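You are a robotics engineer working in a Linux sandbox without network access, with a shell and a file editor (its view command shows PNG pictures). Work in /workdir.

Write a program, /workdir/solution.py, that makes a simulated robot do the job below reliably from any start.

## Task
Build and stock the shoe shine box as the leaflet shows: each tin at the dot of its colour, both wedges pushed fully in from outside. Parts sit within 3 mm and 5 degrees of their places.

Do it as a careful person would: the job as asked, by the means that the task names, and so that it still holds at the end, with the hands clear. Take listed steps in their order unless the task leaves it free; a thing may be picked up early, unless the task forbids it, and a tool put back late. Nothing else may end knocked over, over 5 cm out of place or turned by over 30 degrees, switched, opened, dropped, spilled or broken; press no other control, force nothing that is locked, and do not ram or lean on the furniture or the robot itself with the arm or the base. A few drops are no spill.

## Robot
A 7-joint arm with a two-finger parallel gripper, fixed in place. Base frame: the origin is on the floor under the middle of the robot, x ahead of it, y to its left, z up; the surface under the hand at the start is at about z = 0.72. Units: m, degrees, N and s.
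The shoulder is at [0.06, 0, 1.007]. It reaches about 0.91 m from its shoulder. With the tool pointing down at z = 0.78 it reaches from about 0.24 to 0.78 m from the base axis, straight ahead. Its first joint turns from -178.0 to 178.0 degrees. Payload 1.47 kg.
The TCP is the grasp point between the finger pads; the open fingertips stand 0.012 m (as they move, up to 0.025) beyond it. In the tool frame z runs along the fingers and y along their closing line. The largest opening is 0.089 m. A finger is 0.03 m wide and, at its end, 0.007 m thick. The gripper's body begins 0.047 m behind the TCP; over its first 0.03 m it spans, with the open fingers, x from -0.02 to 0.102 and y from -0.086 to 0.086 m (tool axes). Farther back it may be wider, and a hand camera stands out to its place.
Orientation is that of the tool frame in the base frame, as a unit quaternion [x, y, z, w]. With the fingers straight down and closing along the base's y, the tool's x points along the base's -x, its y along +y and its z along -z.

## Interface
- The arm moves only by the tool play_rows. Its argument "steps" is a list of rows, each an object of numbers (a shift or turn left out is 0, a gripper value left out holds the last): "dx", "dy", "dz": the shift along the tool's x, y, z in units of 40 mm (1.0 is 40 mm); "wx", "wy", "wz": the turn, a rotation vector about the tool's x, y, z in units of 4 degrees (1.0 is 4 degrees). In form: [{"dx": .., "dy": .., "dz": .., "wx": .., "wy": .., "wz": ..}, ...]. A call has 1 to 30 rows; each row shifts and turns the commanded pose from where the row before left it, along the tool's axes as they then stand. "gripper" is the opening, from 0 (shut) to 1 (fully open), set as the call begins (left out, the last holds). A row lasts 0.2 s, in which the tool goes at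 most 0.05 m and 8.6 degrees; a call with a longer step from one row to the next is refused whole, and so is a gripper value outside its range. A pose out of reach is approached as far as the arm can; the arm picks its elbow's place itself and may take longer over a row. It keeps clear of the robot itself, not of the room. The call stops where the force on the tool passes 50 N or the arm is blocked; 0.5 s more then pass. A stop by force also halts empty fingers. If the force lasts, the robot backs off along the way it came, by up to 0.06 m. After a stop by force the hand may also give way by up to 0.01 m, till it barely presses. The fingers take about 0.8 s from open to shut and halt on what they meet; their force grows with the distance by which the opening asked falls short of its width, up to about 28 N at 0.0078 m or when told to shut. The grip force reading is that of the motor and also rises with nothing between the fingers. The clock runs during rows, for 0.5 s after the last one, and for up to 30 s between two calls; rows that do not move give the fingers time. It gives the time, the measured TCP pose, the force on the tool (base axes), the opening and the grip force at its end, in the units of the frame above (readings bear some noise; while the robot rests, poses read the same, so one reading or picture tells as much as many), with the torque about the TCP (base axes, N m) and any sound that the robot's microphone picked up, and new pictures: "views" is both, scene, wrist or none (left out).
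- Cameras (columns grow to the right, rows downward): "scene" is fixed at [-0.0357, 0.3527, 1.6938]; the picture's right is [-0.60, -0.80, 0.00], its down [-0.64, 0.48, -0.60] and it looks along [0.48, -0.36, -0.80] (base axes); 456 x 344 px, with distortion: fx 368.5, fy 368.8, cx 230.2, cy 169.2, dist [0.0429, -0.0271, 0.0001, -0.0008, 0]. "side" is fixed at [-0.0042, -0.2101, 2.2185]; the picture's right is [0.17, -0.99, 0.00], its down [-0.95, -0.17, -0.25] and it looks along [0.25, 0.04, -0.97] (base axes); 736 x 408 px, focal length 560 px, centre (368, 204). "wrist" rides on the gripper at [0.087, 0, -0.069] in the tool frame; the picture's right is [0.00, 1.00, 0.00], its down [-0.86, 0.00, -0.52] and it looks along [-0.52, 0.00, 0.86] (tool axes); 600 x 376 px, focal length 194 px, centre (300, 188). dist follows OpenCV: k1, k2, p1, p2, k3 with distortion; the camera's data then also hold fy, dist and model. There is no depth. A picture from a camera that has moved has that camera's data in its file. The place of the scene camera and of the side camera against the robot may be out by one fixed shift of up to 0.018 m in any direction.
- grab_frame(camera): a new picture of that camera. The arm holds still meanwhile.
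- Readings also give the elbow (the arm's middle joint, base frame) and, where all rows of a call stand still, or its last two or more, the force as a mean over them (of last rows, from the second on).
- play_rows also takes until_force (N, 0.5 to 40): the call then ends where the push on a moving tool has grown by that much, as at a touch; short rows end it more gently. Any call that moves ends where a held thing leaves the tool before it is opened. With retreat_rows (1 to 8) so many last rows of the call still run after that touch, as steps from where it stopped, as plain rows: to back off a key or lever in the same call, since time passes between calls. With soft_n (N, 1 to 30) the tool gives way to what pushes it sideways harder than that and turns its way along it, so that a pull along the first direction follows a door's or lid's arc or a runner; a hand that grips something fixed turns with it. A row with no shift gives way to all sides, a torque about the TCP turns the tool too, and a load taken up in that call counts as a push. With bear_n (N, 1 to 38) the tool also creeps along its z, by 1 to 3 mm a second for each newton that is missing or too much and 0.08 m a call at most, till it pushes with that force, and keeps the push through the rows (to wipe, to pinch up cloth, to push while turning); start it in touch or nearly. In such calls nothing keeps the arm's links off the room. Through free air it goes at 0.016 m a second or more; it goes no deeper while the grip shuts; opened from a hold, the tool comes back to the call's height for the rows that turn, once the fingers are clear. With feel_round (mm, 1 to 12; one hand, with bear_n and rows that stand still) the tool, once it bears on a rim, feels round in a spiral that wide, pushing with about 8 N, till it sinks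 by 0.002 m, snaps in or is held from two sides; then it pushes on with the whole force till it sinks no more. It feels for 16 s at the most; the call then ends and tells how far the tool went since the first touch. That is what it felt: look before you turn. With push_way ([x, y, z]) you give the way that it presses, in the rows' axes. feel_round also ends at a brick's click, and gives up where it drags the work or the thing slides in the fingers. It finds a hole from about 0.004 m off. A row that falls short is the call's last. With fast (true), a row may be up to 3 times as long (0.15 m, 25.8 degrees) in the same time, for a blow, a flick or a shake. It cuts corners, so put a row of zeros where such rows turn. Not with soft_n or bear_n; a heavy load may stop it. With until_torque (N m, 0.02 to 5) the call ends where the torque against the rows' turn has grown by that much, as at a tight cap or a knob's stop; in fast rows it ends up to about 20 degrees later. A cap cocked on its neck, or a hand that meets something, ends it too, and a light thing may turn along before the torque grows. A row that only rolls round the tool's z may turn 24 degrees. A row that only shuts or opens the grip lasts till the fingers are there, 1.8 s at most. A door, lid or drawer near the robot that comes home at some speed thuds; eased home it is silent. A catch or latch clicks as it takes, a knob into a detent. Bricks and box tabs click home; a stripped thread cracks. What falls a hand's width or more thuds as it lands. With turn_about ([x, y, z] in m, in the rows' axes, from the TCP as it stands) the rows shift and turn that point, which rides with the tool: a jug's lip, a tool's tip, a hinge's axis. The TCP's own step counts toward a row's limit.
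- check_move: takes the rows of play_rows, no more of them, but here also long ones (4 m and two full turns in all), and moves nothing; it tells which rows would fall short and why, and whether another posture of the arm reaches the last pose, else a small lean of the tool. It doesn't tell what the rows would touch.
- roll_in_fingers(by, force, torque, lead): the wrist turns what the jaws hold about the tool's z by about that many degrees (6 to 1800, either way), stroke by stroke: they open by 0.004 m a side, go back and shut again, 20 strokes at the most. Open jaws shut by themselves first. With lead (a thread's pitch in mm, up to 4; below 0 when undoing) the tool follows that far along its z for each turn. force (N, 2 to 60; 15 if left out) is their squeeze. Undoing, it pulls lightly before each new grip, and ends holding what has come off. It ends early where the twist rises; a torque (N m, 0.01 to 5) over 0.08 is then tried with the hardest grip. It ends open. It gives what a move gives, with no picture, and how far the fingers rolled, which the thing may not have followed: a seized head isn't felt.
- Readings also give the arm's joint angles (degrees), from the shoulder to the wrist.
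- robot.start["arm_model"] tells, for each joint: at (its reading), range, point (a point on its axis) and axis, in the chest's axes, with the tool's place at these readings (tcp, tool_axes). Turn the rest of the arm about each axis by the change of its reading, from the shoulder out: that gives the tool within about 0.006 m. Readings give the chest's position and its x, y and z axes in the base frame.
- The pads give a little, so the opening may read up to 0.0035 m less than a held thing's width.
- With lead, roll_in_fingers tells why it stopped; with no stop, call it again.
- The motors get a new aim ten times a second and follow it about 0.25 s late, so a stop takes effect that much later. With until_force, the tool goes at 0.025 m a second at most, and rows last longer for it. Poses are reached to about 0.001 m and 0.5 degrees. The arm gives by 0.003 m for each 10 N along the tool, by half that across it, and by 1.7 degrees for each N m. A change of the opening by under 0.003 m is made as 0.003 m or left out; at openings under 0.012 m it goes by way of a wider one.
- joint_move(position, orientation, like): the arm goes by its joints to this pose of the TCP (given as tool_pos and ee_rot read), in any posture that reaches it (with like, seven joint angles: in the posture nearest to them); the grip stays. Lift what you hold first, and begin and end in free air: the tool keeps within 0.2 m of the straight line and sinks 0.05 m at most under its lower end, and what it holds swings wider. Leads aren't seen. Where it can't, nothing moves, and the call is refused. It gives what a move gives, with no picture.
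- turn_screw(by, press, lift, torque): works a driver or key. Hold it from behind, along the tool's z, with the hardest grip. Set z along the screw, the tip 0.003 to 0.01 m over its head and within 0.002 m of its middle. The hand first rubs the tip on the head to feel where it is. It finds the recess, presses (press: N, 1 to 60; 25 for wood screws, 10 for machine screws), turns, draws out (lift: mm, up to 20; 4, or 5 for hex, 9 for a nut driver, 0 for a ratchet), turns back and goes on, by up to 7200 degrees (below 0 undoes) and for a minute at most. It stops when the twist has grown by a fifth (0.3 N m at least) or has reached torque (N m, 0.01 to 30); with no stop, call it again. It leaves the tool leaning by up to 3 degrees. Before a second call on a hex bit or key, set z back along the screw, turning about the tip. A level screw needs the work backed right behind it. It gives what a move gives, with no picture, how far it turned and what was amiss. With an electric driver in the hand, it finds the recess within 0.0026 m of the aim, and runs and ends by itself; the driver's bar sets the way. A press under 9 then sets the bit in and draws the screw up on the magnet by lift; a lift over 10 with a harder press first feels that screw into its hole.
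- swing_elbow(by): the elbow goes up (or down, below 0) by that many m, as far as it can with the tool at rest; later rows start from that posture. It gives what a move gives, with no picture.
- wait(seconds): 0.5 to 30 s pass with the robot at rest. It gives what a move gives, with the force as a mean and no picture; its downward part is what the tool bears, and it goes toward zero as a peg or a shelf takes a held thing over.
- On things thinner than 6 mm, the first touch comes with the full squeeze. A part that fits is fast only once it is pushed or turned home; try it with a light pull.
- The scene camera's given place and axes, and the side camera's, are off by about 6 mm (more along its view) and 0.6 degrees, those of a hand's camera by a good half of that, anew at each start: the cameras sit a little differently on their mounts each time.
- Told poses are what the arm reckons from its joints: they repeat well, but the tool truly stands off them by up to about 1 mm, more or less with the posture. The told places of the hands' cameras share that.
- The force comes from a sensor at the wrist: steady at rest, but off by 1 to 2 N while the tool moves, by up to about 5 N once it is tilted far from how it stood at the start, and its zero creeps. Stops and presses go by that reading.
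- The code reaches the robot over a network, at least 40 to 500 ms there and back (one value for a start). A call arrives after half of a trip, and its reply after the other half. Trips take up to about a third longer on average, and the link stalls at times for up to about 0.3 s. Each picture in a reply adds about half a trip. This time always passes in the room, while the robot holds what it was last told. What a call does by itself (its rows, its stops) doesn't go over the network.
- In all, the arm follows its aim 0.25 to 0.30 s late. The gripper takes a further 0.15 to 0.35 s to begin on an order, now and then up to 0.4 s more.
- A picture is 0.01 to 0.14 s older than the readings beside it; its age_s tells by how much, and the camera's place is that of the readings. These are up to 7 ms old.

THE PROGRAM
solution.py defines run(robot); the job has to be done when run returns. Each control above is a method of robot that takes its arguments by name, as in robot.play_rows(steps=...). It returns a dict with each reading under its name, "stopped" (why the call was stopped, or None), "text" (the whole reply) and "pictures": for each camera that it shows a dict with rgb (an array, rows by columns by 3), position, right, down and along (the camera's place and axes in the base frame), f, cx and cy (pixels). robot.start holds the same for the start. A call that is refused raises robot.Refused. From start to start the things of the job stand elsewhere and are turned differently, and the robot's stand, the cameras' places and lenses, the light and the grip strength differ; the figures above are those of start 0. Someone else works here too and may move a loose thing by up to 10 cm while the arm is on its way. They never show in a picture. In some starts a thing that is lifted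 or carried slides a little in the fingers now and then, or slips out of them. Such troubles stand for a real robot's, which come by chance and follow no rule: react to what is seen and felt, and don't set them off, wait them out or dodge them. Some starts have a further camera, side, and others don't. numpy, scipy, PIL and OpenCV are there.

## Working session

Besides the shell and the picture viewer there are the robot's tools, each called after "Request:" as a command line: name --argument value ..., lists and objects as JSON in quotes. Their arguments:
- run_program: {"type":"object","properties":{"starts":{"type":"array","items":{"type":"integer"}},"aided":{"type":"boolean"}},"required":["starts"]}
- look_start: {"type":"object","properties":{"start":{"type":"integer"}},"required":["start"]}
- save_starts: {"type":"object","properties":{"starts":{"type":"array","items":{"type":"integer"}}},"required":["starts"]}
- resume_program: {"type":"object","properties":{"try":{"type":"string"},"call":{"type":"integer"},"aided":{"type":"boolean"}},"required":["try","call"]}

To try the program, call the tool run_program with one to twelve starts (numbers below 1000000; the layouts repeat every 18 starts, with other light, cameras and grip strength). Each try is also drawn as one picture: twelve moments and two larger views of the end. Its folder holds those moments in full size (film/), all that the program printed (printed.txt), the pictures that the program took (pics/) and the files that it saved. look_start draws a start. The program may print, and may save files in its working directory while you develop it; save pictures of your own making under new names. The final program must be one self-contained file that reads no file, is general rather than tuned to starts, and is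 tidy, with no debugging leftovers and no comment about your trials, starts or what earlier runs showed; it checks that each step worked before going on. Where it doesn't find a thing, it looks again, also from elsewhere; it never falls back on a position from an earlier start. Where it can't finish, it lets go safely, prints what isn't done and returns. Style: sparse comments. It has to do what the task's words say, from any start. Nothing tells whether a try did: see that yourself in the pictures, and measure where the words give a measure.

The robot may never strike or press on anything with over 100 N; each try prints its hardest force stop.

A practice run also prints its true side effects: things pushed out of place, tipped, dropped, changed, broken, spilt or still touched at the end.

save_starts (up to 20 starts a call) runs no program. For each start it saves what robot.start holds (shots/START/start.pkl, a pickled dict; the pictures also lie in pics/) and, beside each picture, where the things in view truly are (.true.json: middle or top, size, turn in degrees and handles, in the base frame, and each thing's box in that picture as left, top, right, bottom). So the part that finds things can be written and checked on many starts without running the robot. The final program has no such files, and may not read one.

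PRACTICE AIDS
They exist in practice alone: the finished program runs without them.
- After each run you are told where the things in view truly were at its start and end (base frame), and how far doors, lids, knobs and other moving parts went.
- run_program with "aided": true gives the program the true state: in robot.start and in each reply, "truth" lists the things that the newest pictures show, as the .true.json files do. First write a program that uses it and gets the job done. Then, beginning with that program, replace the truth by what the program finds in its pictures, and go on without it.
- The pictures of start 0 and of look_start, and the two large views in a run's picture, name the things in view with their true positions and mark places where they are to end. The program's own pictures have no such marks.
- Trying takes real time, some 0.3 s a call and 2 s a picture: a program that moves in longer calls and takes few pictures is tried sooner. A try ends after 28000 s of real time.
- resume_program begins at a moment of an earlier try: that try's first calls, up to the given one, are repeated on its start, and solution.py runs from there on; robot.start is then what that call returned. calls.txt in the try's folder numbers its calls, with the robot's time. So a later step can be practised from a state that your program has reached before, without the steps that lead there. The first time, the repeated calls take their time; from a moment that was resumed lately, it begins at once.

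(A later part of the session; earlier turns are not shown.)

```bash
cd /workdir; ls; ls src; wc -l src/[a-h]_*.py
```

```text
pics
runs
shots
solution.py
src
src_ctx5
start0
v
__pycache__
a_geom.py
b_shapes.py
build.py
c_see.py
cal0.py
cal1.py
d_arm.py
dev.py
e_move.py
ed.py
f_scene.py
g_grasp.py
h.py
h_job.py
lay.py
mock.py
mont.py
o1.py
t1.py
t10.py
t11.py
t12.py
t13.py
t14.py
t15.py
t16.py
t17.py
t18.py
t2.py
t3.py
t4.py
t5.py
t6.py
t7.py
t8.py
t9.py
util.py
x_base.py
x_drop.py
x_hand.py
x_kin.py
x_survey.py
x_wedge.py
  230 src/a_geom.py
  185 src/b_shapes.py
  253 src/c_see.py
  119 src/d_arm.py
  111 src/e_move.py
  185 src/f_scene.py
  216 src/g_grasp.py
  366 src/h_job.py
 1665 total
```

```bash
cd /workdir; cat src/f_scene.py; cat src/c_see.py
```

```text
# ---------------------------------------------------------------- finding things

class Bench(Mover):
    """Keeps track of what lies where. frame is at the middle of the plate's top, with its x away from the robot."""
    REGION = (-0.24, 0.26), (-0.68, 0.52)
    SURE, LIKELY, GONE = 0.5, 0.38, 0.12

    def __init__(self, robot):
        super().__init__(robot)
        self.plate, self.frame = Part("base plate", Kind(PLATE, [])), shift(z=TABLE_HEIGHT - TABLE.bounds[1, 2])
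        self.plate.seated, self.cradles = True, []

    def ground(self, x, y):
        """The height of the plate, the mat or the table, against the plate's top."""
        low, high = MAT.bounds
        inside = np.minimum(np.minimum(x - low[0], high[0] - x), high[1] - np.abs(y))
        off_plate = (np.abs(x) > PLATE.bounds[1, 0]) | (np.abs(y) > PLATE.bounds[1, 1])
        return off_plate * (low[2] + (high[2] - low[2]) * np.clip(0.5 + inside / 0.03, 0, 1))

    def hiding(self, body):
        return self.standing(body) + self.cradles + (self.load(self.tool) if body is not self.held else [])

    def judge(self, body, T, views, loose, reaches=(6, 4, 2.5, 2), axes=None):
        """Fits the body near T. Returns how well the pictures then bear it out, and its pose."""
        others = self.hiding(body)
        views = best_views(body.shape, T, views, others, 4)
        T, quality = fit(body.shape, T, views, loose, others, reaches, self.frame[:3, :3] if axes is None else axes)
        return quality * min(1, colour_fit(body.shape, T, views, others) / 0.33), T

    def search(self, part, scan, rests):
        found = [(score * odds, T, odds) for rest, period, odds in rests
                 for score, T in scan.candidates(part.shape, rest, period, 6, self.standing(part))]
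        found = [(*self.judge(part, T, scan.views, (6, 6, 4, 5, 5, 6)), odds)
                 for _, T, odds in sorted(found, key=lambda c: -c[0])[:8]]
        for _, T, odds in sorted(found, key=lambda c: -c[0] * c[2])[:2]:
            back = pose(apply(T, part.shape.centre))
            found.append((*self.judge(part, back @ turn(Z, 180) @ inv(back) @ T, scan.views, (4, 4, 3, 4, 4, 4)), odds))
        for merit, T, odds in sorted(found, key=lambda c: -c[0] * c[2]):
            body = Body(part.name, part.shape, T)
            if all(body.gap(b, 0) > -4 * MM and np.linalg.norm(body.centre - b.centre) > 0.012 for b in self.standing(part)):
                merit, T = self.level(part, merit, T, scan.views)
                return merit * odds, T
        return 0, None

    def level(self, part, merit, T, views):
        """A part that seems to stand nearly upright is taken to do so, unless the pictures clearly say otherwise."""
        if angle(T[:3, 2], Z) < 25:
            centre = apply(T, part.shape.centre)
            straight = pose(centre) @ turn(unit(np.cross(T[:3, 2], Z)), angle(T[:3, 2], Z)) @ pose(-centre) @ T
            other = self.judge(part, straight, views, (4, 4, 4, 0.2, 0.2, 4))
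            if other[0] > merit - 0.08:
                return max(merit, other[0]), other[1]
        return merit, T

    def find(self, part, scan, least):
        merit, T = self.search(part, scan, part.kind.rests[:1])
        if merit < self.SURE + 0.2 and part.kind.rests[1:]:
            merit, T = max((merit, T), self.search(part, scan, part.kind.rests[1:]), key=lambda c: c[0])
        part.T, part.merit = T, merit
        if T is not None and merit < least:
            part.lose()

    def spot_plate(self, views):
        scan = Scan(views, self.frame, (0, 0.85), (-0.7, 0.7), lambda x, y: 0 * x)
        found = [self.judge(self.plate, T @ turn(Z, yaw), views, (15, 15, 10, 1, 1, 4), (8, 5, 3, 2))
                 for _, T in scan.candidates(PLATE, AS_IS, 360, 4) for yaw in (0, 180)]
        log('plate', [round(f[0], 2) for f in found])  #D
        return max(found + [(0, None)], key=lambda c: c[0])

    def find_plate(self):
        bearing, views = heading(outward(self.tool[:3, 3])), []
        for aside in (0, 35, -35, 70, -70):
            self.travel(pose(SHOULDER) @ turn(Z, bearing + aside) @ shift(0.42, 0, 0.08) @ turn(Y, -15) @ DOWN)
            views.append(self.look())
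            merit, T = self.spot_plate(views)
            if merit > self.SURE:
                return self.settle(T, UNSEEN)
        raise Trouble("the base plate was not found")

    def settle(self, T, floor):
        """Takes T as the plate's pose, and puts the furniture around it."""
        self.plate.T = T
        self.frame = pose(T[:3, 3]) @ turn(Z, heading(T[:3, 0] * np.sign(T[:3, 0] @ outward(T[:3, 3]))))
        self.floor = Body("floor", floor, self.frame)
        self.fixtures[1:] = [Body("furniture", shape, self.frame) for shape in (MAT, TABLE, LEAFLETS, CORNER_STOPS)]

    def calibrate(self):
        """Fits the plate and the camera's mount together, and fixes the plate's height by touching it."""
        views = self.look_at(self.plate.T[:3, 3], 0.26, heading(self.frame[:3, 0]) + np.array([-110, -40, 40, 110]))
        T, _ = fit(PLATE, self.plate.T, views, (10, 10, 5, 1, 1, 3), reaches=(12, 8, 5))
        top = apply(T, PLATE.skin[PLATE.normal[:, 2] > 0.9])
        View.pine = np.median(np.vstack([v.sample(v.linear, v.project(top[v.shows(top)])[None])[0] for v in views]), axis=0)
        T, _ = fit(PLATE, T, views, (5, 5, 5, 0.3, 0.3, 2, 4, 4, 4, 0.4, 0.4, 0.4), reaches=(6, 4, 2.5, 2, 2))
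        spot = pose(apply(T, (0.07, 0.015, 0))) @ turn(Z, heading(outward(T[:3, 3]))) @ DOWN @ shift(z=-finger_reach(0))
        self.grip(0)
        self.travel(self.over(spot))
        above = self.aim
        self.slide(shift(z=0.03) @ spot)
        touched = not self.slide(shift(z=-0.014) @ spot, 0.003, until_force=3)
        lower = spot[2, 3] - self.tool[2, 3]
        self.slide(above)
        self.grip(FULL_OPENING)
        if touched and abs(lower) < 0.012:
            T, _ = fit(PLATE, shift(z=-lower) @ T, views, (5, 5, 0.01, 0.1, 0.1, 2, 4, 4, 4, 0.4, 0.4, 0.4), reaches=(4, 2.5, 2, 2))
        log('calibrated', touched, lower * 1e3, show(T), show(View.mount))  #D
        self.settle(T, UNSEEN)
        return views

    def sweep(self):
        """Looks over the whole bench."""
        spots = [(0.11, 0.33), (-0.05, 0.33), (-0.05, 0.12), (0.11, 0.12), (0.11, -0.12), (-0.05, -0.12),
                 (-0.05, -0.32), (0.11, -0.32), (0.11, -0.5), (-0.05, -0.5)]
        return [view for x, y in spots for view in self.look_at(apply(self.frame, (x, y, -0.02)), 0.28, [heading(self.frame[:3, 0])])]

    def survey(self, parts):
        if RESUME: return restore(self, parts)  #D
        self.find_plate()
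        views = self.calibrate()
        dots = self.read_dots(views)
        scan = Scan(views + self.sweep(), self.frame, *self.REGION, self.ground)
        self.parts, self.cradles = [self.plate] + parts, [Body("cradle", BAR_RESTS, self.frame)]
        for part in parts:
            self.find(part, scan, self.LIKELY)
        log('found', np.array([p.merit for p in parts]), dots)  #D
        if all(part.T is not None for part in parts if part.kind is PANEL_KIND):
            self.settle(self.plate.T, STRAYS)
        for part in parts:
            if part.T is not None and (part.merit < self.SURE or (part.kind in BRUSH_KINDS.values() and not part.upright)):
                part.lose()
                self.look_for(part)
        self.regain()
        self.cradles += [Body("cradle", p.kind.cradle, p.T) for p in self.standing() if p.kind.cradle and p.upright]
        return dots

    def read_dots(self, views):
        """The colours of the dots beside the tin slots."""
        seen = []
        for _, y in TIN_SLOTS:
            dot = apply(self.plate.T, MM * slab(ring(2, DOT_X, y, 8), [0]))
            seen.append(np.median(np.vstack([v.sample(v.linear, v.project(dot)[None])[0][v.shows(dot)] for v in views]), axis=0))
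        log('dots', np.array([[likeness(s, c) for c in TINS] for s in seen]))  #D
        return max(itertools.permutations(TINS), key=lambda order: sum(np.log(likeness(s, c) + 1e-6) for s, c in zip(seen, order)))

    def recheck(self, views, near, within):
        """Loses the loose parts around a place that these views no longer bear out."""
        for part in self.standing():
            skin = apply(part.T, part.shape.skin[::5])
            if not part.seated and np.linalg.norm(part.centre - near) < within:
                clear = [view for view in views if view.shows(skin, self.hiding(part)).mean() > 0.8]
                if clear:
                    merit, T = self.judge(part, part.T, clear, (2, 2, 1, 1, 1, 2))
                    if merit < 0.3: log('  recheck', part.name, round(merit, 2), show(inv(part.T) @ T))  #D
                    if merit < self.GONE or (merit > self.LIKELY and apart(T, part.T, part.shape.centre)[0] > 0.005):
                        log('recheck loses', part.name, merit)  #D
                        part.lose()

    def look_for(self, part):
        """Looks around the part's last place, then over the whole bench; other lost parts are sought too."""
        views, yaws = [], heading(self.frame[:3, 0]) + np.array([-70, 0, 70])
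        if part.last_place is not None:
            x, y, _ = apply(inv(self.frame), part.last_place)
            near = apply(self.frame, (x, y, 0))
            views = self.look_at(near, 0.25, yaws)
            self.recheck(views, near, 0.2)
            self.find_lost(Scan(views, self.frame, (x - 0.2, x + 0.2), (y - 0.2, y + 0.2), self.ground), self.SURE)
        if part.T is None:
            views += self.sweep()
            self.find_lost(Scan(views, self.frame, *self.REGION, self.ground), self.LIKELY)
        part.last_place = None

    def find_lost(self, scan, least):
        for part in self.parts:
            if part.T is None:
                last_place = part.last_place
                self.find(part, scan, least)
                part.last_place = last_place
                log('sought', part.name, round(part.merit, 2), part.T is not None and show(inv(self.frame) @ part.T))  #D

    def regain(self):
        """Looks for whatever has gone from its place, so that the hand does not run into it."""
        for part in self.parts:
            if part.T is None and part.last_place is not None:
                self.look_for(part)


# ---------------------------------------------------------------- seeing

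CAMERA = pose((0.0865, 0, -0.0701), np.array([(0, 1, 0), (-0.8558, 0, -0.5173), (-0.5173, 0, 0.8558)]).T)


class View:
    """A picture from the hand's camera. The mount's error is shared by all views."""
    mount = np.eye(4)
    pine = np.array([0.68, 0.41, 0.16], np.float32)

    def __init__(self, picture, opening):
        self.told = pose(picture["position"], unit(np.array([picture[k] for k in ("right", "down", "along")])).T)
        self.f, self.middle = picture["f"], np.array([picture["cx"], picture["cy"]]) - 0.5
        self.rgb = np.asarray(picture["rgb"])
        self.linear = (self.rgb.astype(np.float32) / 255) ** 2.2
        self.hand = Body("hand", hand_shape(opening), self.told @ inv(CAMERA))

    @property
    def T(self):
        return self.told @ View.mount

    @property
    def eye(self):
        return self.T[:3, 3]

    def project(self, points, T=None):
        local = apply(inv(self.T if T is None else T), points)
        return self.middle + self.f * local[..., :2] / np.maximum(local[..., 2:], 1e-3)

    def sample(self, image, pixels):
        pixels = np.asarray(pixels, np.float32)
        return cv2.remap(image, pixels[..., 0], pixels[..., 1], cv2.INTER_LINEAR, borderMode=cv2.BORDER_REPLICATE)

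    def shows(self, points, others=(), hand_slack=2 * MM):
        pixels = self.project(points)
        shown = ((pixels > 3) & (pixels < np.array(self.rgb.shape[1::-1]) - 4)).all(1)
        for body, slack in [(self.hand, hand_slack)] + [(b, 0.5 * MM) for b in others]:
            if shown.any():
                shown[shown] = ~body.hides(self.eye, points[shown], slack)
        return shown

    def outline(self, shape, T, others=()):
        """Which of the shape's edge points are in view, with their pixels and the outward normals there."""
        eye = apply(inv(T), self.eye)
        rays = unit(eye - shape.edge)
        a, b = (rays * shape.side_a).sum(1), (rays * shape.side_b).sum(1)
        index = np.flatnonzero(shape.rim(eye) | (shape.sharp & (a > 0.15) & (b > 0.15)))
        index = index[~shape.hides(eye, shape.edge[index], -0.2 * MM)]
        index = index[self.shows(apply(T, shape.edge[index]), others)]
        pixels, ahead, outside = (self.project(apply(T, shape.edge[index] + MM * d))
                                  for d in (0, shape.tangent[index], (shape.side_a + shape.side_b)[index]))
        normals = unit(ahead - pixels)[:, ::-1] * (1, -1)
        return index, pixels, normals * np.sign(((outside - pixels) * normals).sum(1, keepdims=True))

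    def find_edges(self, pixels, normals, colours, two_sided, reach):
        """For each pixel, the likeliest edge along its normal that has the colour inside, and its weight."""
        steps = np.arange(-reach - 3, reach + 3.1, 0.5)
        line = pixels[:, None] + steps[:, None] * normals[:, None]
        along = (normals[:, ::-1] * (1, -1))[:, None]
        profile = sum(self.sample(self.linear, line + k * along) for k in (-1, 0, 1)) / 3
        alike = np.ones(profile.shape[:2])
        for colour in set(colours) - {""}:
            alike[colours == colour] = np.minimum(1, 0.15 + 3 * likeness(profile[colours == colour], colour))
        alike = np.maximum(alike[:, :-9], alike[:, 9:] * two_sided[:, None])[:, 1:-1]
        inner, outer, steps = profile[:, 3:-6], profile[:, 6:-3], steps[3:-6] + 0.75
        slope = np.linalg.norm(outer - inner, axis=2)
        contrast = np.linalg.norm((outer - inner) / (outer + inner + 0.012), axis=2)[:, 1:-1]
        peak = (slope[:, 1:-1] >= slope[:, :-2]) & (slope[:, 1:-1] > slope[:, 2:])
        weight = peak * alike * np.clip((contrast - 0.04) / 0.15, 0, 1)
        k, row = (weight * np.minimum(contrast, 0.3) ** 0.5 * np.exp(-(steps[1:-1] / reach) ** 2)).argmax(1), np.arange(len(pixels))
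        before, top, after = slope[row, k], slope[row, k + 1], slope[row, k + 2]
        offset = steps[k + 1] + 0.25 * np.clip((after - before) / (2 * top - before - after + 1e-9), -1, 1)
        return pixels + offset[:, None] * normals, weight[row, k]

    def match(self, shape, T, others, reach):
        index, pixels, normals = self.outline(shape, T, others)
        if not len(index):
            return index, pixels, normals, np.zeros(0)
        flat = (shape.side_a[index] == shape.side_b[index]).all(1)
        pixels, weight = self.find_edges(pixels, normals, shape.edge_colour[index], flat, reach)
        return index, pixels, normals, weight


def fit(shape, T, views, loose, others=(), reaches=(6, 4, 2.5, 2), axes=np.eye(3)):
    """Moves the shape till its edges lie on those of the pictures.

    loose says how far it may be off: mm along, and degrees about, the given axes; six more values free the mount.
    The outline may swell or shrink a little, as blur makes it.
    Returns the pose and the share of its edges that were found, balanced over their directions.
    """
    frame = pose(apply(T, shape.centre), axes)
    local, mount = inv(frame) @ T, View.mount
    scale = np.array(loose) * np.resize([MM] * 3 + [np.radians(1)] * 3, len(loose))
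    x, prior = np.zeros(len(loose) + 1), np.eye(len(loose) + 1)

    def placed(x):
        if len(loose) > 6:
            View.mount = mount @ twist((x[:-1] * scale)[6:])
        return frame @ twist(x[:-1] * scale) @ local

    def errors(x):
        T = placed(x)
        return 0.4 * x[-1] * rim + np.concatenate([((view.project(apply(T, shape.edge[index])) - pixels) * normals).sum(1)
                                                   for view, (index, pixels, normals, _) in zip(views, found)])

    for reach in reaches:
        found = [view.match(shape, placed(x), others, reach) for view in views]
        if sum(len(m[0]) for m in found) < 8:
            return T, 0.0
        rim = np.concatenate([shape.rim(apply(inv(placed(x)), view.eye))[m[0]] for view, m in zip(views, found)])
        weight, error = np.concatenate([m[3] for m in found]), errors(x)
        slopes = np.stack([(errors(x + 1e-3 * e) - error) / 1e-3 for e in prior], axis=1)
        step = 0 * x
        for width in np.geomspace(reach, reach / 5, 6):
            w = weight / (1 + ((error + slopes @ step) / width) ** 2) ** 2 / max(1, width)
            step = -np.linalg.solve(slopes.T @ (w[:, None] * slopes) + prior, slopes.T @ (w * error) + x)
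        x = x + step
    good, T = weight * np.exp(-(errors(x) / 0.9) ** 2), placed(x)
    across = np.vstack([unit(np.cross(shape.tangent[m[0]], shape.edge[m[0]] - apply(inv(T), view.eye))) ** 2
                        for view, m in zip(views, found)])
    return T, float(np.prod((good @ across + 3 * good.mean()) / (across.sum(0) + 3)) ** (1 / 3))


# Hues and the span of brightness, as logarithms against the plate's pine.
TONES = {"pine": (0.05, -0.08, -1.7, 0.8), "beige": (-0.1, 0.25, -1.0, 0.9), "walnut": (0.18, 0.12, -3.6, -1.2),
         "black": (-0.33, 0.65, -5.0, -2.0), "white": (-0.42, 0.65, -1.0, 1.5), "brown": (0.45, -0.1, -2.8, -0.8),
         "red": (1.8, 0.45, -2.8, -0.3), "blue": (-0.95, 1.9, -2.6, 0.0), "green": (-1.9, -0.25, -2.6, -0.3)}


def likeness(linear, colour):
    r, g, b = np.moveaxis(np.log(linear / View.pine + 0.01), -1, 0)
    red, blue, darkest, lightest = TONES[colour]
    level = (r + g + b) / 3
    off = (((r - g - red) / (0.17 + 0.3 * abs(red))) ** 2 + ((b - g - blue) / (0.27 + 0.15 * abs(blue))) ** 2
           + ((level - np.clip(level, darkest, lightest)) / 0.4) ** 2)
    return np.exp(-off / 2)


def colour_fit(shape, T, views, others=()):
    """How well the pictures show the shape's colours where its skin would be."""
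    found = {c: [] for c in set(shape.colour) - {""}}
    for view in views:
        eye = apply(inv(T), view.eye)
        index = np.flatnonzero((unit(eye - shape.skin) * shape.normal).sum(1) > 0.3)
        index = index[~shape.hides(eye, shape.skin[index], -0.2 * MM)]
        index = index[view.shows(apply(T, shape.skin[index]), others)]
        for colour in found:
            points = apply(T, shape.skin[index[shape.colour[index] == colour]])
            if len(points):
                found[colour] += list(likeness(view.sample(view.linear, view.project(points)[None])[0], colour))
    means = [np.mean(f) for f in found.values() if f] or [0]
    return float(np.prod(means) ** (1 / len(means)))


def best_views(shape, T, views, others, count):
    centre = apply(T, shape.centre)
    points = apply(T, shape.skin[::max(1, len(shape.skin) // 40)])
    views = sorted(views, key=lambda v: np.linalg.norm(v.eye - centre))
    merits = [v.shows(points, others).mean() ** 2 / (0.1 + np.linalg.norm(v.eye - centre)) ** 2 for v in views]
    return [views[i] for i in np.argsort(merits)[::-1][:count] if merits[i] > 0.2 * max(merits)]


class Scan:
    """Views laid onto slices at given heights over the ground. What has that height lines up in all of them."""
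    PITCH, LAYER, BINS = 2.5 * MM, 4 * MM, 12

    def __init__(self, views, frame, xs, ys, ground):
        self.views, self.frame, self.layers = views, frame, {}
        x, y = np.meshgrid(np.arange(*xs, self.PITCH), np.arange(*ys, self.PITCH), indexing="ij")
        self.grid = np.dstack([x, y, ground(x, y)])
        self.local = [np.float32(np.moveaxis(apply(inv(v.T) @ frame, self.grid), -1, 0)).copy() for v in views]
        self.free = [self.past_hand(v) for v in views]

    @staticmethod
    def past_hand(view):
        rows, columns = view.rgb.shape[:2]
        pixels = np.dstack(np.meshgrid(np.arange(2, columns, 4), np.arange(2, rows, 4))).reshape(-1, 2)
        points = apply(view.T, 0.3 * np.c_[(pixels - view.middle) / view.f, np.ones(len(pixels))])
        free = view.shows(points, hand_slack=4 * MM).reshape(-1, len(range(2, columns, 4)))
        return cv2.resize(np.float32(free), (columns, rows))

    def make_layer(self, height):
        field, colour, total = 0, 0, 10
        for view, local, free in zip(self.views, self.local, self.free):
            x, y, z = local + np.float32(height * view.T[2, :3, None, None])
            pixels = [float(m) + float(view.f) * p / np.maximum(z, 1e-3) for m, p in zip(view.middle, (x, y))]
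            weight = cv2.remap(free, *pixels, cv2.INTER_LINEAR) / (0.03 + x * x + y * y + z * z) ** 3
            tone = np.log(cv2.remap(view.linear, *pixels, cv2.INTER_LINEAR, borderMode=cv2.BORDER_REPLICATE) + 0.012)
            gy, gx = (cv2.Sobel(tone, -1, *d, scale=0.25) for d in ((1, 0), (0, 1)))
            cos, sin = (cv2.transform(p, np.ones((1, 3))) for p in (gy * gy - gx * gx, -2 * gx * gy))
            field = field + np.stack([cos, sin]) * (weight / (cv2.magnitude(cos, sin) + 0.15))
            colour, total = colour + tone * weight[..., None], total + weight
        layer = {"colour": np.maximum(np.exp(colour / total[..., None]) - 0.012, 0)}
        for i, a in enumerate(2 * np.pi * np.arange(self.BINS) / self.BINS):
            edges = np.maximum(field[0] * float(np.cos(a)) + field[1] * float(np.sin(a)), 0) / total
            layer[i] = cv2.blur(cv2.dilate(edges, np.ones((2, 2))), (2, 2), anchor=(0, 0)) + 0.001
        return layer

    def map_of(self, height, key):
        """The strength of edges of one direction, or the likeness to a colour, at that height."""
        k = round(height / self.LAYER)
        if k not in self.layers:
            self.layers[k] = self.make_layer(k * self.LAYER)
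        if key not in self.layers[k]:
            self.layers[k][key] = likeness(self.layers[k]["colour"], key)
        return self.layers[k][key]

    def gathered(self, points, maps):
        """For every place, the mean of the maps at the points' offsets from it."""
        total = np.zeros(self.grid.shape[:2], np.float32)
        rows, columns = total.shape
        for (i, j), values in zip(np.round(points[:, :2] / self.PITCH).astype(int).tolist(), maps):
            if abs(i) < rows and abs(j) < columns:
                total[max(0, -i):rows - max(0, i), max(0, -j):columns - max(0, j)] += \
                    values[max(0, i):rows + min(0, i), max(0, j):columns + min(0, j)]
        return total / max(1, len(points))

    def vacant(self, bodies):
        mask = np.ones(self.grid.shape[:2], np.float32)
        for body in bodies:
            cells = (apply(inv(self.frame) @ body.T, body.shape.corners) - self.grid[0, 0])[:, 1::-1] / self.PITCH
            cv2.fillConvexPoly(mask, cv2.convexHull(np.int32(np.round(cells))), 0.88 if body.shape is PLATE else 0)
        return mask

    def candidates(self, shape, rest, period, count, taken=()):
        """The likeliest poses of the shape, lying as rest says and turned about the vertical."""
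        eye = apply(inv(rest), (0.001, 0.001, 5))
        a, b = shape.side_a @ unit(eye), shape.side_b @ unit(eye)
        rim = ((a > 0) != (b > 0)) | (shape.sharp & (a > 0.1) & (b > 0.1))
        rim = np.flatnonzero(rim & (np.abs(shape.tangent @ rest[2, :3]) < 0.65) & ~shape.hides(eye, shape.edge, -0.2 * MM))
        top = (shape.normal @ rest[2, :3] > 0.6) & (shape.colour != "") & ~shape.hides(eye, shape.skin, -0.2 * MM)
        lengthwise = np.abs(shape.tangent[rim] @ rest[0, :3]) > np.abs(shape.tangent[rim] @ rest[1, :3])
        along, across, top = (i[np.linspace(0, len(i) - 1, min(n, len(i))).astype(int)]
                              for i, n in ((rim[lengthwise], 40), (rim[~lengthwise], 40), (np.flatnonzero(top), 16)))
        reach = np.linalg.norm(apply(rest, shape.corners)[:, :2], axis=1).max()
        vacant = self.vacant(taken)
        best, best_yaw = np.zeros((2, *vacant.shape), np.float32)
        for yaw in np.linspace(0, period, int(np.radians(period) * reach / 0.007) + 1, endpoint=False):
            T = turn(Z, yaw) @ rest
            skin = apply(T, shape.skin[top])
            score = 0.15 + self.gathered(skin, [self.map_of(p[2], c) for p, c in zip(skin, shape.colour[top])])
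            score *= self.gathered(skin, [vacant] * len(skin)) ** 3
            for group in (along, across):
                points = apply(T, shape.edge[group])
                bins = np.round(heading(T[:3, :3] @ shape.tangent[group].T) / 180 * self.BINS).astype(int) % self.BINS
                score *= np.sqrt(self.gathered(points, [self.map_of(p[2], i) for p, i in zip(points, bins.tolist())]))
            best_yaw[score > best] = yaw
            best = np.maximum(best, score)
        peaks = np.argwhere((best == ndimage.maximum_filter(best, 7)) & (best > 0.1))
        peaks = sorted(map(tuple, peaks), key=lambda p: -best[p])[:count]
        return [(best[p], self.frame @ pose(self.grid[p]) @ turn(Z, best_yaw[p]) @ rest) for p in peaks]
```

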